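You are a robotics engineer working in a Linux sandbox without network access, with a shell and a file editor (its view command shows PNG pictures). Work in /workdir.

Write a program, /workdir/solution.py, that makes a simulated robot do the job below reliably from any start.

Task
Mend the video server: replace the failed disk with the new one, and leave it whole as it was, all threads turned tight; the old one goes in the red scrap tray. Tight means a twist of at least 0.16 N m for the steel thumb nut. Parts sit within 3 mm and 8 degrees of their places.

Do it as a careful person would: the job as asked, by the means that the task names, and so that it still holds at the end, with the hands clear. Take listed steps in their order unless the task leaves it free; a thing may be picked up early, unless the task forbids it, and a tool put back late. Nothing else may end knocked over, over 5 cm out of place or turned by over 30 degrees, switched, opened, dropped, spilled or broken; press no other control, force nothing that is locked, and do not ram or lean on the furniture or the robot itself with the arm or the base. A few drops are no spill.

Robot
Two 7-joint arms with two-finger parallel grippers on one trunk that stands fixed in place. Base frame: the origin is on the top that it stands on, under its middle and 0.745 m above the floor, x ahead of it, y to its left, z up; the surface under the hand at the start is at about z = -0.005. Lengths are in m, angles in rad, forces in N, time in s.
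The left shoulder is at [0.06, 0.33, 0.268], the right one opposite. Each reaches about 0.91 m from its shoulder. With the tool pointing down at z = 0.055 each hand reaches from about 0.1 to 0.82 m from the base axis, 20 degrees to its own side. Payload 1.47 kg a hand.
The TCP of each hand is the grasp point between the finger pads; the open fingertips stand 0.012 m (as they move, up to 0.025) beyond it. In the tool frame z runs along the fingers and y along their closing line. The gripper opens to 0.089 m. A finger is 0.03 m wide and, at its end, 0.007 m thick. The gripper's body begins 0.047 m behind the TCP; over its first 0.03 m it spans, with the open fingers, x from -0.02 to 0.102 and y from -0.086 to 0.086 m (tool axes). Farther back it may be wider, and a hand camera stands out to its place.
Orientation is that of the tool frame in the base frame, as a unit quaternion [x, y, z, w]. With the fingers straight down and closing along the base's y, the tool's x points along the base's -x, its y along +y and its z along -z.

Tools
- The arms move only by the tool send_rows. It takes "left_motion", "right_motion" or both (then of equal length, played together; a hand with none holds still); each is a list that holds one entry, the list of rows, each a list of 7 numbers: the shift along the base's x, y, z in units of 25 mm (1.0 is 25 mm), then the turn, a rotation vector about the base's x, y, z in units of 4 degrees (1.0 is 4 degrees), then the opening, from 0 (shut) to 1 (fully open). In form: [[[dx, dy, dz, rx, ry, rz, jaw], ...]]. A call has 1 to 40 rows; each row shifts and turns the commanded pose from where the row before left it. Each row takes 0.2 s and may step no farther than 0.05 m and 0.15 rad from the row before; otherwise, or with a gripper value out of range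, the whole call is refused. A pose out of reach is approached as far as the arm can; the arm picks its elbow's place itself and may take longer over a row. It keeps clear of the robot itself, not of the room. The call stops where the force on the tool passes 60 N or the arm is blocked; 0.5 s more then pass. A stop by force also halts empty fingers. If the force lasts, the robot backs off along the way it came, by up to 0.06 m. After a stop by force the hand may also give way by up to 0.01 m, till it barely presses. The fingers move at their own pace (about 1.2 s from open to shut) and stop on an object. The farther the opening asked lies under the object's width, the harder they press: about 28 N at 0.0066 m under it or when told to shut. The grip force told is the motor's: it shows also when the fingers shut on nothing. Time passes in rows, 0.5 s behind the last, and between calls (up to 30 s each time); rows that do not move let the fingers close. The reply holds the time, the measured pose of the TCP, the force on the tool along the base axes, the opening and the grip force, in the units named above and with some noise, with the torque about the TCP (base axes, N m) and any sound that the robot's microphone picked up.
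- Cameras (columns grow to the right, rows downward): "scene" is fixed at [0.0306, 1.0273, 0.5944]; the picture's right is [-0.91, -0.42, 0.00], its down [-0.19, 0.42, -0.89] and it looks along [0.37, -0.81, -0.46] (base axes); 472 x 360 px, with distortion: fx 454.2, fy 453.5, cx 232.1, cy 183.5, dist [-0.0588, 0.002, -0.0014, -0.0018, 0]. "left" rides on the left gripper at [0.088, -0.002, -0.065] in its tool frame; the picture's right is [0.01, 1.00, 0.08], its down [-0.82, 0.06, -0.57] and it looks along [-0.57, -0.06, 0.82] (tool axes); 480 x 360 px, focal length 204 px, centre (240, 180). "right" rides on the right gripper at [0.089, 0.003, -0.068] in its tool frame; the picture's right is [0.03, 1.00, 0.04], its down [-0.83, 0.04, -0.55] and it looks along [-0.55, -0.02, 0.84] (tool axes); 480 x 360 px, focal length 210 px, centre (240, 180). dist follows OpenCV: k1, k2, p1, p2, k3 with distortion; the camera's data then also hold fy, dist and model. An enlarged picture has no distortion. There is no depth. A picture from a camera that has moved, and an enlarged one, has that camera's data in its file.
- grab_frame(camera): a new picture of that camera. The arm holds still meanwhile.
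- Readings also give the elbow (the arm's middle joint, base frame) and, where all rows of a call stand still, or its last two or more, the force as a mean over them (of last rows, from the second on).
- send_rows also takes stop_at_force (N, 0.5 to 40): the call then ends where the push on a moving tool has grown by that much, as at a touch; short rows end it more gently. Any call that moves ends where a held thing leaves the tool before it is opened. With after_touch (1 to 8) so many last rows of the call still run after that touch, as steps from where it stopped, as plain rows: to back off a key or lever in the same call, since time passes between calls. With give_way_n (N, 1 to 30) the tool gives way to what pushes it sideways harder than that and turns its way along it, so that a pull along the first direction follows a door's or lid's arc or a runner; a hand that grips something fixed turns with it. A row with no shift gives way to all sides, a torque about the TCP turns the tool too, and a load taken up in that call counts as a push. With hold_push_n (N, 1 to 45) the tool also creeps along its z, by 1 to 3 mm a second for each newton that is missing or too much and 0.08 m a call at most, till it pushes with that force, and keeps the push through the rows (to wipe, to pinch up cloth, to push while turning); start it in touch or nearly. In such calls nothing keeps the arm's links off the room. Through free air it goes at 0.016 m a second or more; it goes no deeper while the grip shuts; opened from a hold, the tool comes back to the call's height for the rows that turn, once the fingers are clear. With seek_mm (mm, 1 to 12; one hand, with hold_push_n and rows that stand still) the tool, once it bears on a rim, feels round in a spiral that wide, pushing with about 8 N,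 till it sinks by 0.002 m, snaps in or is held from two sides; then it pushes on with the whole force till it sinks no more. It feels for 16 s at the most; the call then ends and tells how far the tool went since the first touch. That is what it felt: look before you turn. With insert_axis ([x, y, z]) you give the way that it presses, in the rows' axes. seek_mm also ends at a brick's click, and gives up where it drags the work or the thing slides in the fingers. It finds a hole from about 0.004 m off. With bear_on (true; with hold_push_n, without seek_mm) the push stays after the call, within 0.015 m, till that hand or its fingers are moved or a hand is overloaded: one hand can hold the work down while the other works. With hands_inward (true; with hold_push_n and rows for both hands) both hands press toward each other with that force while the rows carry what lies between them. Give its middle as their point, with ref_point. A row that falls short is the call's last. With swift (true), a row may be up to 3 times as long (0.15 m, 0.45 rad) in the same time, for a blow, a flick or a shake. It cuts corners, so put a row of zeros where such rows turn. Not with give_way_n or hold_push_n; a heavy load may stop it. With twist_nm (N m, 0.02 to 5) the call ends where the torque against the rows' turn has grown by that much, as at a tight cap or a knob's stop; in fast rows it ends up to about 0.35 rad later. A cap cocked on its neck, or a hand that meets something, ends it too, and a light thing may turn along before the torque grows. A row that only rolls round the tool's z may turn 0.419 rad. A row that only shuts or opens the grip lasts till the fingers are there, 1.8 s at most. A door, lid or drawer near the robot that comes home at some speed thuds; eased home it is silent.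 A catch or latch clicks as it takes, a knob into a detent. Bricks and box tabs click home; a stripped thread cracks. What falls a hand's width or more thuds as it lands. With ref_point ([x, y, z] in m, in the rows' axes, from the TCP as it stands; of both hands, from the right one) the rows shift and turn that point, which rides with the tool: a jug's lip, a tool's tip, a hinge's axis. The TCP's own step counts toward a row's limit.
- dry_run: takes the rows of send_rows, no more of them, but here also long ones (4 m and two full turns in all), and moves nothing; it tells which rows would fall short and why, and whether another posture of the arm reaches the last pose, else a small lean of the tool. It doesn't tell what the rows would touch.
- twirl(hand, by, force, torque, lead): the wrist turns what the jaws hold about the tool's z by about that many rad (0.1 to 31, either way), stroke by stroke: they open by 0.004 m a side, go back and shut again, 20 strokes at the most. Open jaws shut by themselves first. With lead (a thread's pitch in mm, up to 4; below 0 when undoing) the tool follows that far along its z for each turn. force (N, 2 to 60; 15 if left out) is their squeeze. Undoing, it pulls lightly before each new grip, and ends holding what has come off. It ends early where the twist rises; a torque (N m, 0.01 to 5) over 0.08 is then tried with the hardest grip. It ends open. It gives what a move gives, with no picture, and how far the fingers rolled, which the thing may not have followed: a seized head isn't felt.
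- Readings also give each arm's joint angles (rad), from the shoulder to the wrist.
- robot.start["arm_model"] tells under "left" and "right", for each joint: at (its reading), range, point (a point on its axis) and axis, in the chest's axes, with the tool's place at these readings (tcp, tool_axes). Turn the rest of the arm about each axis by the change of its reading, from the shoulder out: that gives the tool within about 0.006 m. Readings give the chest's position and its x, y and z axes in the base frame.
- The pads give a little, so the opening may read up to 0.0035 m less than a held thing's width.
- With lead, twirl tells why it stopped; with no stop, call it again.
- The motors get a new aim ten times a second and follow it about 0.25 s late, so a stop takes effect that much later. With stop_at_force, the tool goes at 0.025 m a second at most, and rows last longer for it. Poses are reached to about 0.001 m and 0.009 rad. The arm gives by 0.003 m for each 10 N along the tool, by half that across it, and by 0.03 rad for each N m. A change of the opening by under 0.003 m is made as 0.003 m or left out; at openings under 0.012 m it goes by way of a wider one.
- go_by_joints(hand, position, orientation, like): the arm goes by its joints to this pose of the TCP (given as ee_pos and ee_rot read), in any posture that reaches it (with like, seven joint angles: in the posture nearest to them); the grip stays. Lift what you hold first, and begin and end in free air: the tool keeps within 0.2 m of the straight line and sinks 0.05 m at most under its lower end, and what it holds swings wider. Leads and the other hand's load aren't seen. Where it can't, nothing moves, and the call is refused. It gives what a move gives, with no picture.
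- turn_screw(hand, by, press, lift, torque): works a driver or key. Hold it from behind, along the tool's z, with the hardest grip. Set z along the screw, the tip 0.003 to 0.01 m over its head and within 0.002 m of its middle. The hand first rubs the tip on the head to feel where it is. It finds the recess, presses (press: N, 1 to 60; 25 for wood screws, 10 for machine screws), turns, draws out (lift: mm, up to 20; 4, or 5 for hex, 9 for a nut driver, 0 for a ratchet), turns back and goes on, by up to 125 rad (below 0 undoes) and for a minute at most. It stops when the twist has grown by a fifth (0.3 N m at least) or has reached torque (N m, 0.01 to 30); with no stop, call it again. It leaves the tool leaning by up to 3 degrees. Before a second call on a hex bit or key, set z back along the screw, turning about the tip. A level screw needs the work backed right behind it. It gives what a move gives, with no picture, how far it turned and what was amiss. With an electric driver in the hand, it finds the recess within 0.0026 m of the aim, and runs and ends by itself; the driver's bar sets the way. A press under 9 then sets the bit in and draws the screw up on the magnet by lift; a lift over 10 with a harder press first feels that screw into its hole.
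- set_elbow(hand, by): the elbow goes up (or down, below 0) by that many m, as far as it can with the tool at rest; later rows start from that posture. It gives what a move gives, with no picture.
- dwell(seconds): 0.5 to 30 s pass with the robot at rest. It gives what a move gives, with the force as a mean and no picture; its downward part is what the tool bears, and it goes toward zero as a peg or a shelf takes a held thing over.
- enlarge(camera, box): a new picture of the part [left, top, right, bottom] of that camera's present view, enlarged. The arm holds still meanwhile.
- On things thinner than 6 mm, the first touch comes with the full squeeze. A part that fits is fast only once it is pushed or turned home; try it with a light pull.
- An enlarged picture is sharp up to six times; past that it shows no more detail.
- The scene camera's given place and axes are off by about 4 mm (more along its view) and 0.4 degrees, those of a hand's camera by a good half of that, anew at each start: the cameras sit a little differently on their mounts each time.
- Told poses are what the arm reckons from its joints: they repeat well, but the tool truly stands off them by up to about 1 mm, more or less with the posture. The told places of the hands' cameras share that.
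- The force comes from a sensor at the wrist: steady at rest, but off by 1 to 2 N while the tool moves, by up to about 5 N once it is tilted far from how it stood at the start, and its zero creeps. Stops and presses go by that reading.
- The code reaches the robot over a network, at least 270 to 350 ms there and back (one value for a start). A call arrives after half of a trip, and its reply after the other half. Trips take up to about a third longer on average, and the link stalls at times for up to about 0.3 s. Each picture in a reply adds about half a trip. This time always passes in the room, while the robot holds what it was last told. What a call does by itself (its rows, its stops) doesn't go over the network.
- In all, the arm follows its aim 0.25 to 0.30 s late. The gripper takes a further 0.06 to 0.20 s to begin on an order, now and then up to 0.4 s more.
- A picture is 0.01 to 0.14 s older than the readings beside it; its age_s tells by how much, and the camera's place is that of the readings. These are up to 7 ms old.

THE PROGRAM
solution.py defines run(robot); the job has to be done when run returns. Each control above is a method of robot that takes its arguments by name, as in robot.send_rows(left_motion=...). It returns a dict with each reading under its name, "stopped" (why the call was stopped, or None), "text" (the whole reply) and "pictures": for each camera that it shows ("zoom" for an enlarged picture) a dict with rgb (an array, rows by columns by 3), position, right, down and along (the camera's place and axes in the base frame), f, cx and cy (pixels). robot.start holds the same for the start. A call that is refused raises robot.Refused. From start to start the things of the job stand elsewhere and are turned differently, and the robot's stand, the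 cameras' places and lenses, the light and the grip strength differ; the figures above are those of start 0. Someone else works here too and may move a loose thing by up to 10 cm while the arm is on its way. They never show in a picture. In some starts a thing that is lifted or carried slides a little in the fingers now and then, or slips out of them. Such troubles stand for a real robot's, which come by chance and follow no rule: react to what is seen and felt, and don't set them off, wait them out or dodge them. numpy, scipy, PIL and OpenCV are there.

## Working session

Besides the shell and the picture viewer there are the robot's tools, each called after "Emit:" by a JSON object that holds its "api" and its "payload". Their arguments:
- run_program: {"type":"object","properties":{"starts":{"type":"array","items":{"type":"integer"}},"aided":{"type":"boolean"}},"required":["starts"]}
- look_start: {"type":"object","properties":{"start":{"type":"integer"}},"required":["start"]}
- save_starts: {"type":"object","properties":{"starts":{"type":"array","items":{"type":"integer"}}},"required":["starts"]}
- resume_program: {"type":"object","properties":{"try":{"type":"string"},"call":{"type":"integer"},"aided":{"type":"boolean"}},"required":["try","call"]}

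Start 0 reads:
time_s: 0.0
left_ee_pos: [0.3344, 0.2037, 0.3978]
left_ee_rot: [0.0, 1.0, 0.0, 0.0]
left_wrist_force: [-0.1, -0.1, -0.2]
left_ft_torque: [0.01, -0.02, 0.0]
left_grip_width: 0.0889
left_grip_force: 0.1
left_joint angles: [1.018, -0.62, -0.372, 2.054, -0.213, 1.67, -2.454]
left_elbow: [0.0079, 0.4511, 0.535]
right_ee_pos: [0.2932, -0.1284, 0.4526]
right_ee_rot: [0.0, 1.0, 0.0, 0.0]
right_wrist_force: [0.0, 0.1, 0.1]
right_ft_torque: [-0.02, -0.01, 0.0]
right_grip_width: 0.0889
right_grip_force: 0.0
right_joint angles: [0.862, -0.476, -0.096, 1.834, -0.045, 1.78, -2.375]
right_elbow: [0.0072, -0.4, 0.552]
chest position: [0.0, 0.0001, 0.268]
chest axes: [[1.0, 0.0, 0.0], [0.0, 1.0, 0.0], [0.0, 0.0, 1.0]]
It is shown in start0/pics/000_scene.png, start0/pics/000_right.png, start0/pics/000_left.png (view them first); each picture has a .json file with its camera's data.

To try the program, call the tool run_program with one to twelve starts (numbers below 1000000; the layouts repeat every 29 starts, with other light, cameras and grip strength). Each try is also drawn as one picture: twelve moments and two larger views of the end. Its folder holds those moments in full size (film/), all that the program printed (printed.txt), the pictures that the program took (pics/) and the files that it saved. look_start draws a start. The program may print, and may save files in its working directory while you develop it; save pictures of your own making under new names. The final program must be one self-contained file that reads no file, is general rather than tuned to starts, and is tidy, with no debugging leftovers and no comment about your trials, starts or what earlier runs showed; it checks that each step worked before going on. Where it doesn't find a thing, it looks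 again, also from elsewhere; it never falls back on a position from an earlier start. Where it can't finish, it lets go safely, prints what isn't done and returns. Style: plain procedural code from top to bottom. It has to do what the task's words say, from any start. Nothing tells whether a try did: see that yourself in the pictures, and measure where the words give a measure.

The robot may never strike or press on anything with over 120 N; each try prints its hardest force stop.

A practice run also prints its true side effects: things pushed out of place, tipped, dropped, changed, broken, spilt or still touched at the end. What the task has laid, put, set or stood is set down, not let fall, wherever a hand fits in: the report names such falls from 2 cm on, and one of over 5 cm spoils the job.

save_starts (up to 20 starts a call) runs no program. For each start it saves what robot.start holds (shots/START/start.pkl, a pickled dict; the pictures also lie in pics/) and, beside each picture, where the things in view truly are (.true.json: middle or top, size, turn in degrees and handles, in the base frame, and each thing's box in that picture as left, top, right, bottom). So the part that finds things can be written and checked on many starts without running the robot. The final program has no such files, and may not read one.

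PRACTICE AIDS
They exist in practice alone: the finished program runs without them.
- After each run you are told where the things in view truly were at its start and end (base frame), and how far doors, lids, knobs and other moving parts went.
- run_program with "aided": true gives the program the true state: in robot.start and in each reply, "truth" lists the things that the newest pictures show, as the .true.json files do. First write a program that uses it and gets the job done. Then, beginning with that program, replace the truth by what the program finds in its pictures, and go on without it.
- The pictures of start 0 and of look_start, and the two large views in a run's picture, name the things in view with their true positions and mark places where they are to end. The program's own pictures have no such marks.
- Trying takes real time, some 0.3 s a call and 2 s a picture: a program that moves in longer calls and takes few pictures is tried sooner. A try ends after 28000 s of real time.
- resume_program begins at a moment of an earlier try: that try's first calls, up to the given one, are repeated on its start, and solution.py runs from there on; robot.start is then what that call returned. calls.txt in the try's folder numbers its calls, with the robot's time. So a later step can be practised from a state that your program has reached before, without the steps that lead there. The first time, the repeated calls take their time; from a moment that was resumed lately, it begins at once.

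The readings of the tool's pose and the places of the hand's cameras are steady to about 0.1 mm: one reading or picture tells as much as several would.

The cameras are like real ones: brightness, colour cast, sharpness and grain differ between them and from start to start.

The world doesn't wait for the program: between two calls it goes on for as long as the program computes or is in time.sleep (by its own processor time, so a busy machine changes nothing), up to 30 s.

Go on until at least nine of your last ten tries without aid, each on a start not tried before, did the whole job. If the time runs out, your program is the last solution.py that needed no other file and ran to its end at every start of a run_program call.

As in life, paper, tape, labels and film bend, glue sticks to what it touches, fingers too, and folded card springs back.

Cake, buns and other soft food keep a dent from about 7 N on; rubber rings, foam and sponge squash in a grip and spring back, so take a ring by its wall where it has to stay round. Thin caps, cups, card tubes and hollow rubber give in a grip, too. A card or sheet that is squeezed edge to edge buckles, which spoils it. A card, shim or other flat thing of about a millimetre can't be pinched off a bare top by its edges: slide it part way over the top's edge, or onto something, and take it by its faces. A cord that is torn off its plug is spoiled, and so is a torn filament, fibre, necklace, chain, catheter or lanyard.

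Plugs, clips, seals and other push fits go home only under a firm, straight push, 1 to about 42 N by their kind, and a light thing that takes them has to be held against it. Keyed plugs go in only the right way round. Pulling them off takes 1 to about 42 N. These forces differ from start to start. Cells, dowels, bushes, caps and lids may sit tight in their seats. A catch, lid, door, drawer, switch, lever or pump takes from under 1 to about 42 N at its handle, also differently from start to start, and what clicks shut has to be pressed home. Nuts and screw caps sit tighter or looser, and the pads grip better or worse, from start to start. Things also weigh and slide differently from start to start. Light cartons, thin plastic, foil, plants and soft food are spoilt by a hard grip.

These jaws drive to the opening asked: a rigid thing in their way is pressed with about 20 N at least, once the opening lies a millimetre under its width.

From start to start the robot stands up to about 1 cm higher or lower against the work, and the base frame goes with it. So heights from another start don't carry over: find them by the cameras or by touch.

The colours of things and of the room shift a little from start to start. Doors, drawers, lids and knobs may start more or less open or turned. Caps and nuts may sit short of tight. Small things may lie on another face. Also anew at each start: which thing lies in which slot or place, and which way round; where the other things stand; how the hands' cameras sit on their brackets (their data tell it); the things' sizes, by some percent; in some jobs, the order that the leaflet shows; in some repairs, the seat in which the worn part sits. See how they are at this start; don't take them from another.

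```bash
cd /workdir && ls -laR . | head -50 && cat start0/pics/*.json; nproc; free -g; python3 -c "import cv2, scipy, numpy; print(cv2.__version__, scipy.__version__, numpy.__version__)"
```

```text
.:
total 16
drwxr-xr-x  4 agent agent 4096 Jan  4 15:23 .
drwxr-xr-x 22 root  root  4096 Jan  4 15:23 ..
drwxr-xr-x  2 agent agent 4096 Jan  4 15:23 pics
drwxr-xr-x  3 agent agent 4096 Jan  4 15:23 start0

./pics:
total 8
drwxr-xr-x 2 agent agent 4096 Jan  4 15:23 .
drwxr-xr-x 4 agent agent 4096 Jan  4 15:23 ..

./start0:
total 12
drwxr-xr-x 3 agent agent 4096 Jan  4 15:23 .
drwxr-xr-x 4 agent agent 4096 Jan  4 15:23 ..
drwxr-xr-x 2 agent agent 4096 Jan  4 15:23 pics

./start0/pics:
total 672
drwxr-xr-x 2 agent agent   4096 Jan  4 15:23 .
drwxr-xr-x 3 agent agent   4096 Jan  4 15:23 ..
-rw-r--r-- 1 agent agent    198 Jan  1  1970 000_left.json
-rw-r--r-- 1 agent agent 244893 Jan  1  1970 000_left.png
-rw-r--r-- 1 agent agent    198 Jan  1  1970 000_right.json
-rw-r--r-- 1 agent agent 200618 Jan  1  1970 000_right.png
-rw-r--r-- 1 agent agent    277 Jan  1  1970 000_scene.json
-rw-r--r-- 1 agent agent 218593 Jan  1  1970 000_scene.png
{"position": [0.2458, 0.2028, 0.4622], "right": [-0.0156, 0.9968, -0.0783], "down": [0.8218, 0.0574, 0.5669], "along": [0.5696, -0.0555, -0.82], "f": 203.6, "cx": 240.0, "cy": 180.0, "age_s": 0.091}{"position": [0.205, -0.1256, 0.5215], "right": [-0.0287, 0.9989, -0.0384], "down": [0.8353, 0.045, 0.548], "along": [0.5491, -0.0165, -0.8356], "f": 210.2, "cx": 240.0, "cy": 180.0, "age_s": 0.067}{"position": [0.0306, 1.0273, 0.5944], "right": [-0.9094, -0.416, 0.0], "down": [-0.1931, 0.4221, -0.8857], "along": [0.3684, -0.8055, -0.4642], "f": 454.2, "cx": 232.1, "cy": 183.5, "fy": 453.5, "dist": [-0.0588, 0.002, -0.0014, -0.0018, 0], "model": "radial",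 "age_s": 0.075}2
               total        used        free      shared  buff/cache   available
Mem:               3           0           3           0           0           3
Swap:              0           0           0
4.12.0 1.16.1 2.3.5
```

View /workdir/start0/pics/000_scene.png

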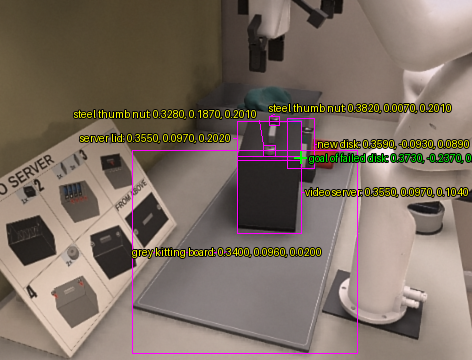

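View /workdir/start0/pics/000_right.png

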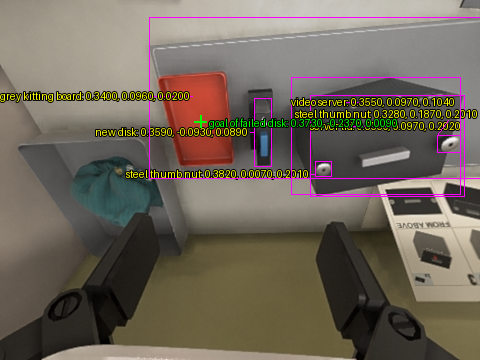

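View /workdir/start0/pics/000_left.png

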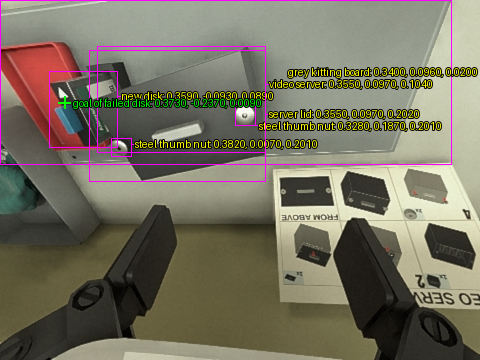

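Emit:
{"api": "save_starts", "payload": {"starts": [0,1,2,3,4,5,6,7,8,9,10,11,12,13,14,15,16,17,18,19]}}

```text
shots/0: start.pkl, pics/000_scene.true.json, pics/000_right.true.json, pics/000_left.true.json
shots/1: start.pkl, pics/000_scene.true.json, pics/000_right.true.json, pics/000_left.true.json
shots/2: start.pkl, pics/000_scene.true.json, pics/000_right.true.json, pics/000_left.true.json
shots/3: start.pkl, pics/000_scene.true.json, pics/000_right.true.json, pics/000_left.true.json
shots/4: start.pkl, pics/000_scene.true.json, pics/000_right.true.json, pics/000_left.true.json
shots/5: start.pkl, pics/000_scene.true.json, pics/000_right.true.json, pics/000_left.true.json
shots/6: start.pkl, pics/000_scene.true.json, pics/000_right.true.json, pics/000_left.true.json
shots/7: start.pkl, pics/000_scene.true.json, pics/000_right.true.json, pics/000_left.true.json
shots/8: start.pkl, pics/000_scene.true.json, pics/000_right.true.json, pics/000_left.true.json
shots/9: start.pkl, pics/000_scene.true.json, pics/000_right.true.json, pics/000_left.true.json
shots/10: start.pkl, pics/000_scene.true.json, pics/000_right.true.json, pics/000_left.true.json
shots/11: start.pkl, pics/000_scene.true.json, pics/000_right.true.json, pics/000_left.true.json
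shots/12: start.pkl, pics/000_scene.true.json, pics/000_right.true.json, pics/000_left.true.json
shots/13: start.pkl, pics/000_scene.true.json, pics/000_right.true.json, pics/000_left.true.json
shots/14: start.pkl, pics/000_scene.true.json, pics/000_right.true.json, pics/000_left.true.json
shots/15: start.pkl, pics/000_scene.true.json, pics/000_right.true.json, pics/000_left.true.json
shots/16: start.pkl, pics/000_scene.true.json, pics/000_right.true.json, pics/000_left.true.json
shots/17: start.pkl, pics/000_scene.true.json, pics/000_right.true.json, pics/000_left.true.json
shots/18: start.pkl, pics/000_scene.true.json, pics/000_right.true.json, pics/000_left.true.json
shots/19: start.pkl, pics/000_scene.true.json, pics/000_right.true.json, pics/000_left.true.json
```

Emit:
{"api": "look_start", "payload": {"start": 1}}

```text
time_s: 0.0
left_ee_pos: [0.3352, 0.203, 0.3709]
left_ee_rot: [0.0, 1.0, -0.001, 0.001]
left_wrist_force: [0.0, 0.0, 0.1]
left_ft_torque: [0.0, 0.0, 0.0]
left_grip_width: 0.0888
left_grip_force: 0.0
left_joint angles: [0.981, -0.637, -0.363, 2.149, -0.213, 1.595, -2.463]
left_elbow: [0.001, 0.452, 0.5329]
right_ee_pos: [0.3127, -0.07, 0.4264]
right_ee_rot: [0.0, 1.0, 0.0, 0.0]
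right_wrist_force: [0.1, -0.1, -0.2]
right_ft_torque: [0.02, 0.01, 0.0]
right_grip_width: 0.0888
right_grip_force: 0.0
right_joint angles: [0.737, -0.335, 0.047, 1.805, 0.016, 1.67, -2.358]
right_elbow: [0.0239, -0.36, 0.5621]
chest position: [0.0001, -0.0001, 0.2678]
chest axes: [[1.0, 0.0, 0.0], [0.0, 1.0, 0.0], [0.0, 0.0, 1.0]]
pictures: runs/002_start1/pics/000_scene.png, runs/002_start1/pics/000_right.png, runs/002_start1/pics/000_left.png
```

```bash
cd /workdir && ls shots/0 shots/0/pics && for c in scene right left; do cat shots/0/pics/000_$c.true.json; echo; done; python3 -c "
import pickle
d=pickle.load(open('shots/0/start.pkl','rb'))
for k,v in d.items():
    if k=='pictures':
        for c,p in v.items():
            print(c,{a:(b if a!='rgb' else b.shape) for a,b in p.items()})
    else: print(k,':',v)
"
```

```text
shots/0:
pics
start.pkl

shots/0/pics:
000_left.json
000_left.png
000_left.true.json
000_right.json
000_right.png
000_right.true.json
000_scene.json
000_scene.png
000_scene.true.json
{"time_s": 0.0, "things": [{"name": "server lid", "centre": [0.355, 0.097, 0.202], "size": [0.212, 0.135, 0.024], "yaw": -73.0, "tilt": 0, "foot_top_z": [0.19, 0.214], "box": [237, 121, 301, 160]}, {"name": "new disk", "centre": [0.359, -0.093, 0.089], "size": [0.026, 0.104, 0.169], "yaw": -85.0, "tilt": 0, "foot_top_z": [0.005, 0.174], "box": [287, 118, 314, 168]}, {"name": "steel thumb nut", "centre": [0.328, 0.187, 0.201], "size": [0.024, 0.024, 0.016], "yaw": -73.0, "tilt": 0, "foot_top_z": [0.193, 0.209], "box": [263, 145, 275, 156]}, {"name": "steel thumb nut", "centre": [0.382, 0.007, 0.201], "size": [0.024, 0.024, 0.016], "yaw": -73.0, "tilt": 0, "foot_top_z": [0.193, 0.209], "box": [269, 116, 279, 125]}, {"name": "red scrap tray", "top": [0.373, -0.237, 0.009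], "size": [0.136, 0.206], "yaw": 96.0}, {"name": "video server", "centre": [0.355, 0.097, 0.104], "size": [0.212, 0.135, 0.199], "yaw": -73.0, "tilt": 0, "foot_top_z": [0.005, 0.204], "box": [237, 156, 301, 233]}, {"name": "grey kitting board", "centre": [0.34, 0.096, 0.02], "size": [0.84, 0.33, 0.05], "yaw": -84.0, "tilt": 0, "foot_top_z": [-0.005, 0.045], "box": [132, 150, 357, 353]}]}
{"time_s": 0.0, "things": [{"name": "server lid", "centre": [0.355, 0.097, 0.202], "size": [0.212, 0.135, 0.024], "yaw": -73.0, "tilt": 0, "foot_top_z": [0.19, 0.214], "box": [310, 95, 464, 196]}, {"name": "new disk", "centre": [0.359, -0.093, 0.089], "size": [0.026, 0.104, 0.169], "yaw": -85.0, "tilt": 0, "foot_top_z": [0.005, 0.174], "box": [254, 98, 271, 166]}, {"name": "steel thumb nut", "centre": [0.328, 0.187, 0.201], "size": [0.024, 0.024, 0.016], "yaw": -73.0, "tilt": 0, "foot_top_z": [0.193, 0.209], "box": [437, 135, 460, 152]}, {"name": "steel thumb nut", "centre": [0.382, 0.007, 0.201], "size": [0.024, 0.024, 0.016], "yaw": -73.0, "tilt": 0, "foot_top_z": [0.193, 0.209], "box": [315, 161, 331, 176]}, {"name": "red scrap tray", "top": [0.373, -0.237, 0.009], "size": [0.136, 0.206], "yaw": 96.0}, {"name": "video server", "centre": [0.355, 0.097, 0.104], "size": [0.212, 0.135, 0.199], "yaw": -73.0, "tilt": 0, "foot_top_z": [0.005, 0.204], "box": [291, 77, 460, 194]}, {"name": "grey kitting board", "centre": [0.34, 0.096, 0.02], "size": [0.84, 0.33, 0.05], "yaw": -84.0, "tilt": 0, "foot_top_z": [-0.005, 0.045], "box": [149, 17, 480, 178]}]}
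{"time_s": 0.0, "things": [{"name": "server lid", "centre": [0.355, 0.097, 0.202], "size": [0.212, 0.135, 0.024], "yaw": -73.0, "tilt": 0, "foot_top_z": [0.19, 0.214], "box": [89, 50, 265, 181]}, {"name": "new disk", "centre": [0.359, -0.093, 0.089], "size": [0.026, 0.104, 0.169], "yaw": -85.0, "tilt": 0, "foot_top_z": [0.005, 0.174], "box": [49, 71, 117, 147]}, {"name": "steel thumb nut", "centre": [0.328, 0.187, 0.201], "size": [0.024, 0.024, 0.016], "yaw": -73.0, "tilt": 0, "foot_top_z": [0.193, 0.209], "box": [235, 104, 255, 125]}, {"name": "steel thumb nut", "centre": [0.382, 0.007, 0.201], "size": [0.024, 0.024, 0.016], "yaw": -73.0, "tilt": 0, "foot_top_z": [0.193, 0.209], "box": [111, 138, 131, 156]}, {"name": "red scrap tray", "top": [0.373, -0.237, 0.009], "size": [0.136, 0.206], "yaw": 96.0}, {"name": "video server", "centre": [0.355, 0.097, 0.104], "size": [0.212, 0.135, 0.199], "yaw": -73.0, "tilt": 0, "foot_top_z": [0.005, 0.204], "box": [97, 46, 265, 152]}, {"name": "grey kitting board", "centre": [0.34, 0.096, 0.02], "size": [0.84, 0.33, 0.05], "yaw": -84.0, "tilt": 0, "foot_top_z": [-0.005, 0.045], "box": [0, 0, 451, 164]}]}
stopped : None
text : time_s: 0.0
left_ee_pos: [0.3344, 0.2037, 0.3978]
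left_ee_rot: [0.0, 1.0, 0.0, 0.0]
left_wrist_force: [-0.1, -0.1, -0.2]
left_ft_torque: [0.01, -0.02, 0.0]
left_grip_width: 0.0889
left_grip_force: 0.1
left_joint angles: [1.018, -0.62, -0.372, 2.054, -0.213, 1.67, -2.454]
left_elbow: [0.0079, 0.4511, 0.535]
right_ee_pos: [0.2932, -0.1284, 0.4526]
right_ee_rot: [0.0, 1.0, 0.0, 0.0]
right_wrist_force: [0.0, 0.1, 0.1]
right_ft_torque: [-0.02, -0.01, 0.0]
right_grip_width: 0.0889
right_grip_force: 0.0
right_joint angles: [0.862, -0.476, -0.096, 1.834, -0.045, 1.78, -2.375]
right_elbow: [0.0072, -0.4, 0.552]
chest position: [0.0, 0.0001, 0.268]
chest axes: [[1.0, 0.0, 0.0], [0.0, 1.0, 0.0], [0.0, 0.0, 1.0]]
time_s : 0.0
left_ee_pos : [0.3344, 0.2037, 0.3978]
left_ee_rot : [0.0, 1.0, 0.0, 0.0]
left_wrist_force : [-0.1, -0.1, -0.2]
left_ft_torque : [0.01, -0.02, 0.0]
left_grip_width : 0.0889
left_grip_force : 0.1
left_joint angles : [1.018, -0.62, -0.372, 2.054, -0.213, 1.67, -2.454]
left_elbow : [0.0079, 0.4511, 0.535]
right_ee_pos : [0.2932, -0.1284, 0.4526]
right_ee_rot : [0.0, 1.0, 0.0, 0.0]
right_wrist_force : [0.0, 0.1, 0.1]
right_ft_torque : [-0.02, -0.01, 0.0]
right_grip_width : 0.0889
right_grip_force : 0.0
right_joint angles : [0.862, -0.476, -0.096, 1.834, -0.045, 1.78, -2.375]
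right_elbow : [0.0072, -0.4, 0.552]
chest position : [0.0, 0.0001, 0.268]
chest axes : [[1.0, 0.0, 0.0], [0.0, 1.0, 0.0], [0.0, 0.0, 1.0]]
scene {'position': array([0.0306, 1.0273, 0.5944]), 'right': array([-0.9094, -0.416 ,  0.    ]), 'down': array([-0.1931,  0.4221, -0.8857]), 'along': array([ 0.3684, -0.8055, -0.4642]), 'f': 454.2, 'cx': 232.1, 'cy': 183.5, 'fy': 453.5, 'dist': array([-0.0588,  0.002 , -0.0014, -0.0018,  0.    ]), 'model': 'radial', 'age_s': 0.075, 'rgb': (360, 472, 3)}
right {'position': array([ 0.205 , -0.1256,  0.5215]), 'right': array([-0.0287,  0.9989, -0.0384]), 'down': array([0.8353, 0.045 , 0.548 ]), 'along': array([ 0.5491, -0.0165, -0.8356]), 'f': 210.2, 'cx': 240.0, 'cy': 180.0, 'age_s': 0.067, 'rgb': (360, 480, 3)}
left {'position': array([0.2458, 0.2028, 0.4622]), 'right': array([-0.0156,  0.9968, -0.0783]), 'down': array([0.8218, 0.0574, 0.5669]), 'along': array([ 0.5696, -0.0555, -0.82  ]), 'f': 203.6, 'cx': 240.0, 'cy': 180.0, 'age_s': 0.091, 'rgb': (360, 480, 3)}
arm_model : {'left': {'at': [1.017, -0.61889, -0.37193, 2.05408, -0.21363, 1.6708, -2.45428], 'range': [[-3.05433, 3.05433], [-2.02458, 2.05949], [-3.05433, 3.05433], [-0.05236, 3.15905], [-3.05433, 3.05433], [-1.65806, 3.10669], [-3.05433, 3.05433]], 'point': [[0.06, 0.33, 0.0], [0.06, 0.33, 0.0], [-0.0294, 0.4746, 0.2387], [0.0078, 0.4507, 0.2671], [0.2757, 0.2519, 0.3767], [0.2757, 0.2519, 0.3767], [0.3344, 0.2036, 0.2797]], 'axis': [[0.0, 0.0, -1.0], [0.8506, 0.5259, 0.0], [0.3051, -0.4934, -0.8145], [0.6368, 0.7417, -0.2108], [-0.7688, 0.6316, -0.1], [0.6348, 0.7727, 0.0001], [-0.0002, 0.0, 1.0]], 'slides': [False, False, False, False, False, False, False], 'tcp': [0.3344, 0.2036, 0.1299], 'tool_axes': [[-1.0, 0.0004, -0.0002], [0.0004, 1.0, 0.0], [0.0002, 0.0, -1.0]]},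 'right': {'at': [0.86202, -0.47613, -0.09634, 1.83504, -0.04468, 1.78041, -2.37469], 'range': [[-3.05433, 3.05433], [-2.02458, 2.05949], [-3.05433, 3.05433], [-0.05236, 3.15905], [-3.05433, 3.05433], [-1.65806, 3.10669], [-3.05433, 3.05433]], 'point': [[0.06, -0.33, 0.0], [0.06, -0.33, 0.0], [-0.0274, -0.432, 0.2605], [0.0067, -0.4, 0.2844], [0.2387, -0.1812, 0.4314], [0.2387, -0.1812, 0.4314], [0.2934, -0.1284, 0.3344]], 'axis': [[0.0, 0.0, 1.0], [-0.7592, 0.6508, 0.0], [-0.2983, -0.348, 0.8888], [-0.7001, 0.7127, 0.0441], [0.7042, 0.6788, 0.2082], [-0.6941, 0.7199, 0.0005], [-0.0002, 0.0004, -1.0]], 'slides': [False, False, False, False, False, False, False], 'tcp': [0.2933, -0.1283, 0.1846], 'tool_axes': [[-1.0, -0.0002, 0.0002], [-0.0002, 1.0, 0.0004], [-0.0002, 0.0004, -1.0]]}}
```

Emit:
{"api": "save_starts", "payload": {"starts": [20,21,22,23,24,25,26,27,28]}}

```text
shots/20: start.pkl, pics/000_scene.true.json, pics/000_right.true.json, pics/000_left.true.json
shots/21: start.pkl, pics/000_scene.true.json, pics/000_right.true.json, pics/000_left.true.json
shots/22: start.pkl, pics/000_scene.true.json, pics/000_right.true.json, pics/000_left.true.json
shots/23: start.pkl, pics/000_scene.true.json, pics/000_right.true.json, pics/000_left.true.json
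shots/24: start.pkl, pics/000_scene.true.json, pics/000_right.true.json, pics/000_left.true.json
shots/25: start.pkl, pics/000_scene.true.json, pics/000_right.true.json, pics/000_left.true.json
shots/26: start.pkl, pics/000_scene.true.json, pics/000_right.true.json, pics/000_left.true.json
shots/27: start.pkl, pics/000_scene.true.json, pics/000_right.true.json, pics/000_left.true.json
shots/28: start.pkl, pics/000_scene.true.json, pics/000_right.true.json, pics/000_left.true.json
```

```bash
cd /workdir && mkdir -p dev && cat > dev/ov.py <<'E'
import pickle, json, numpy as np, cv2
for s in range(29):
    T={}
    for c in ['scene','right','left']:
        for t in json.load(open(f'shots/{s}/pics/000_{c}.true.json'))['things']:
            T[(t['name'],tuple(t.get('centre',t.get('top'))))]=t
    d=pickle.load(open(f'shots/{s}/start.pkl','rb'))
    print('==',s,d['left_ee_pos'],d['right_ee_pos'],d['pictures']['scene']['position'],d['pictures']['scene']['rgb'].shape)
    for k,t in T.items(): print('   ',k[0],k[1],t['size'],t['yaw'],t.get('foot_top_z'))
for c in ['scene','right','left']:
  for k in range(3):
    ims=[]
    for s in range(12*k,12*k+12):
        if s<29:
            im=pickle.load(open(f'shots/{s}/start.pkl','rb'))['pictures'][c]['rgb'][:,:,::-1].copy()
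            im=cv2.resize(im,(480,360))
            cv2.putText(im,str(s),(5,25),0,0.9,(0,255,255),2)
        else: im=np.zeros((360,480,3),np.uint8)
        ims.append(im)
    cv2.imwrite(f'dev/ov_{c}{k}.png',np.vstack([np.hstack(ims[i*4:i*4+4]) for i in range(3)]))
E
python3 dev/ov.py
```

```text
== 0 [0.3344, 0.2037, 0.3978] [0.2932, -0.1284, 0.4526] [0.0306 1.0273 0.5944] (360, 472, 3)
    server lid (0.355, 0.097, 0.202) [0.212, 0.135, 0.024] -73.0 [0.19, 0.214]
    new disk (0.359, -0.093, 0.089) [0.026, 0.104, 0.169] -85.0 [0.005, 0.174]
    steel thumb nut (0.328, 0.187, 0.201) [0.024, 0.024, 0.016] -73.0 [0.193, 0.209]
    steel thumb nut (0.382, 0.007, 0.201) [0.024, 0.024, 0.016] -73.0 [0.193, 0.209]
    red scrap tray (0.373, -0.237, 0.009) [0.136, 0.206] 96.0 None
    video server (0.355, 0.097, 0.104) [0.212, 0.135, 0.199] -73.0 [0.005, 0.204]
    grey kitting board (0.34, 0.096, 0.02) [0.84, 0.33, 0.05] -84.0 [-0.005, 0.045]
== 1 [0.3352, 0.203, 0.3709] [0.3127, -0.07, 0.4264] [-0.091   0.0941  1.5116] (360, 472, 3)
    server lid (0.377, 0.136, 0.202) [0.212, 0.135, 0.024] -98.0 [0.19, 0.214]
    new disk (0.352, -0.056, 0.09) [0.026, 0.104, 0.169] 85.0 [0.005, 0.174]
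    steel thumb nut (0.391, 0.229, 0.201) [0.024, 0.024, 0.016] -98.0 [0.193, 0.209]
    steel thumb nut (0.364, 0.043, 0.201) [0.024, 0.024, 0.016] -98.0 [0.193, 0.209]
    red scrap tray (0.34, -0.2, 0.009) [0.143, 0.22] 88.0 None
    video server (0.377, 0.136, 0.105) [0.212, 0.135, 0.199] -98.0 [0.005, 0.204]
    grey kitting board (0.367, 0.134, 0.02) [0.84, 0.33, 0.05] -95.0 [-0.005, 0.045]
    red scrap tray (0.34, -0.2, 0.022) [0.154, 0.23, 0.034] 88.0 [0.005, 0.04]
== 2 [0.3504, 0.1751, 0.4127] [0.3784, -0.1033, 0.4146] [0.05   1.0602 0.5438] (360, 472, 3)
    server lid (0.325, 0.114, 0.203) [0.212, 0.135, 0.024] -86.0 [0.191, 0.215]
    new disk (0.32, -0.104, 0.091) [0.026, 0.104, 0.169] 90.0 [0.006, 0.175]
    steel thumb nut (0.319, 0.208, 0.202) [0.024, 0.024, 0.016] -86.0 [0.194, 0.21]
    steel thumb nut (0.331, 0.02, 0.202) [0.024, 0.024, 0.016] -86.0 [0.194, 0.21]
    red scrap tray (0.309, -0.252, 0.01) [0.14, 0.198] 90.0 None
    video server (0.325, 0.114, 0.106) [0.212, 0.135, 0.199] -86.0 [0.006, 0.205]
    grey kitting board (0.32, 0.086, 0.021) [0.84, 0.33, 0.05] -90.0 [-0.004, 0.046]
    red scrap tray (0.309, -0.252, 0.023) [0.151, 0.208, 0.034] 90.0 [0.006, 0.04]
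== 3 [0.367, 0.1376, 0.3828] [0.348, -0.1788, 0.3694] [ 0.0224 -0.4419  1.0204] (360, 472, 3)
    server lid (0.335, 0.076, 0.204) [0.212, 0.135, 0.024] -83.0 [0.192, 0.216]
    new disk (0.346, -0.143, 0.092) [0.026, 0.104, 0.169] 93.0 [0.007, 0.176]
    steel thumb nut (0.323, 0.169, 0.203) [0.024, 0.024, 0.016] -83.0 [0.195, 0.211]
    steel thumb nut (0.347, -0.017, 0.203) [0.024, 0.024, 0.016] -83.0 [0.195, 0.211]
    red scrap tray (0.361, -0.269, 0.012) [0.135, 0.213] 95.0 None
    video server (0.335, 0.076, 0.107) [0.212, 0.135, 0.199] -83.0 [0.007, 0.206]
    red scrap tray (0.361, -0.269, 0.026) [0.144, 0.223, 0.038] 95.0 [0.007, 0.045]
    brass thumb nut (0.425, -0.234, 0.745) [0.024, 0.024, 0.016] -87.0 [0.737, 0.753]
    relay (0.422, -0.164, 0.751) [0.026, 0.026, 0.028] -87.0 [0.737, 0.765]
    green kitting board (0.522, 0.056, 0.737) [0.84, 0.33, 0.019] -87.0 [0.727, 0.746]
    grey kitting board (0.337, 0.047, 0.022) [0.84, 0.33, 0.05] -87.0 [-0.003, 0.047]
    battery strap (0.5, -0.236, 0.749) [0.144, 0.02, 0.008] -87.0 [0.745, 0.753]
== 4 [0.377, 0.2683, 0.4052] [0.3279, -0.3305, 0.4048] [-0.1956 -0.5603  0.7579] (360, 472, 3)
    server lid (0.346, 0.146, 0.205) [0.212, 0.135, 0.024] -78.0 [0.193, 0.217]
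    new disk (0.348, -0.03, 0.093) [0.026, 0.104, 0.169] 94.0 [0.008, 0.177]
    steel thumb nut (0.327, 0.238, 0.204) [0.024, 0.024, 0.016] -78.0 [0.196, 0.212]
    steel thumb nut (0.365, 0.054, 0.204) [0.024, 0.024, 0.016] -78.0 [0.196, 0.212]
    red scrap tray (0.364, -0.17, 0.012) [0.149, 0.211] 97.0 None
    video server (0.346, 0.146, 0.108) [0.212, 0.135, 0.199] -78.0 [0.008, 0.207]
    grey kitting board (0.336, 0.159, 0.023) [0.84, 0.33, 0.05] -86.0 [-0.002, 0.048]
    red scrap tray (0.364, -0.17, 0.025) [0.16, 0.221, 0.034] 97.0 [0.008, 0.042]Traceback (most recent call last):
  File "/workdir/dev/ov.py", line 9, in <module>
    for k,t in T.items(): print('   ',k[0],k[1],t['size'],t['yaw'],t.get('foot_top_z'))
                                                ~^^^^^^^^
KeyError: 'size'
```

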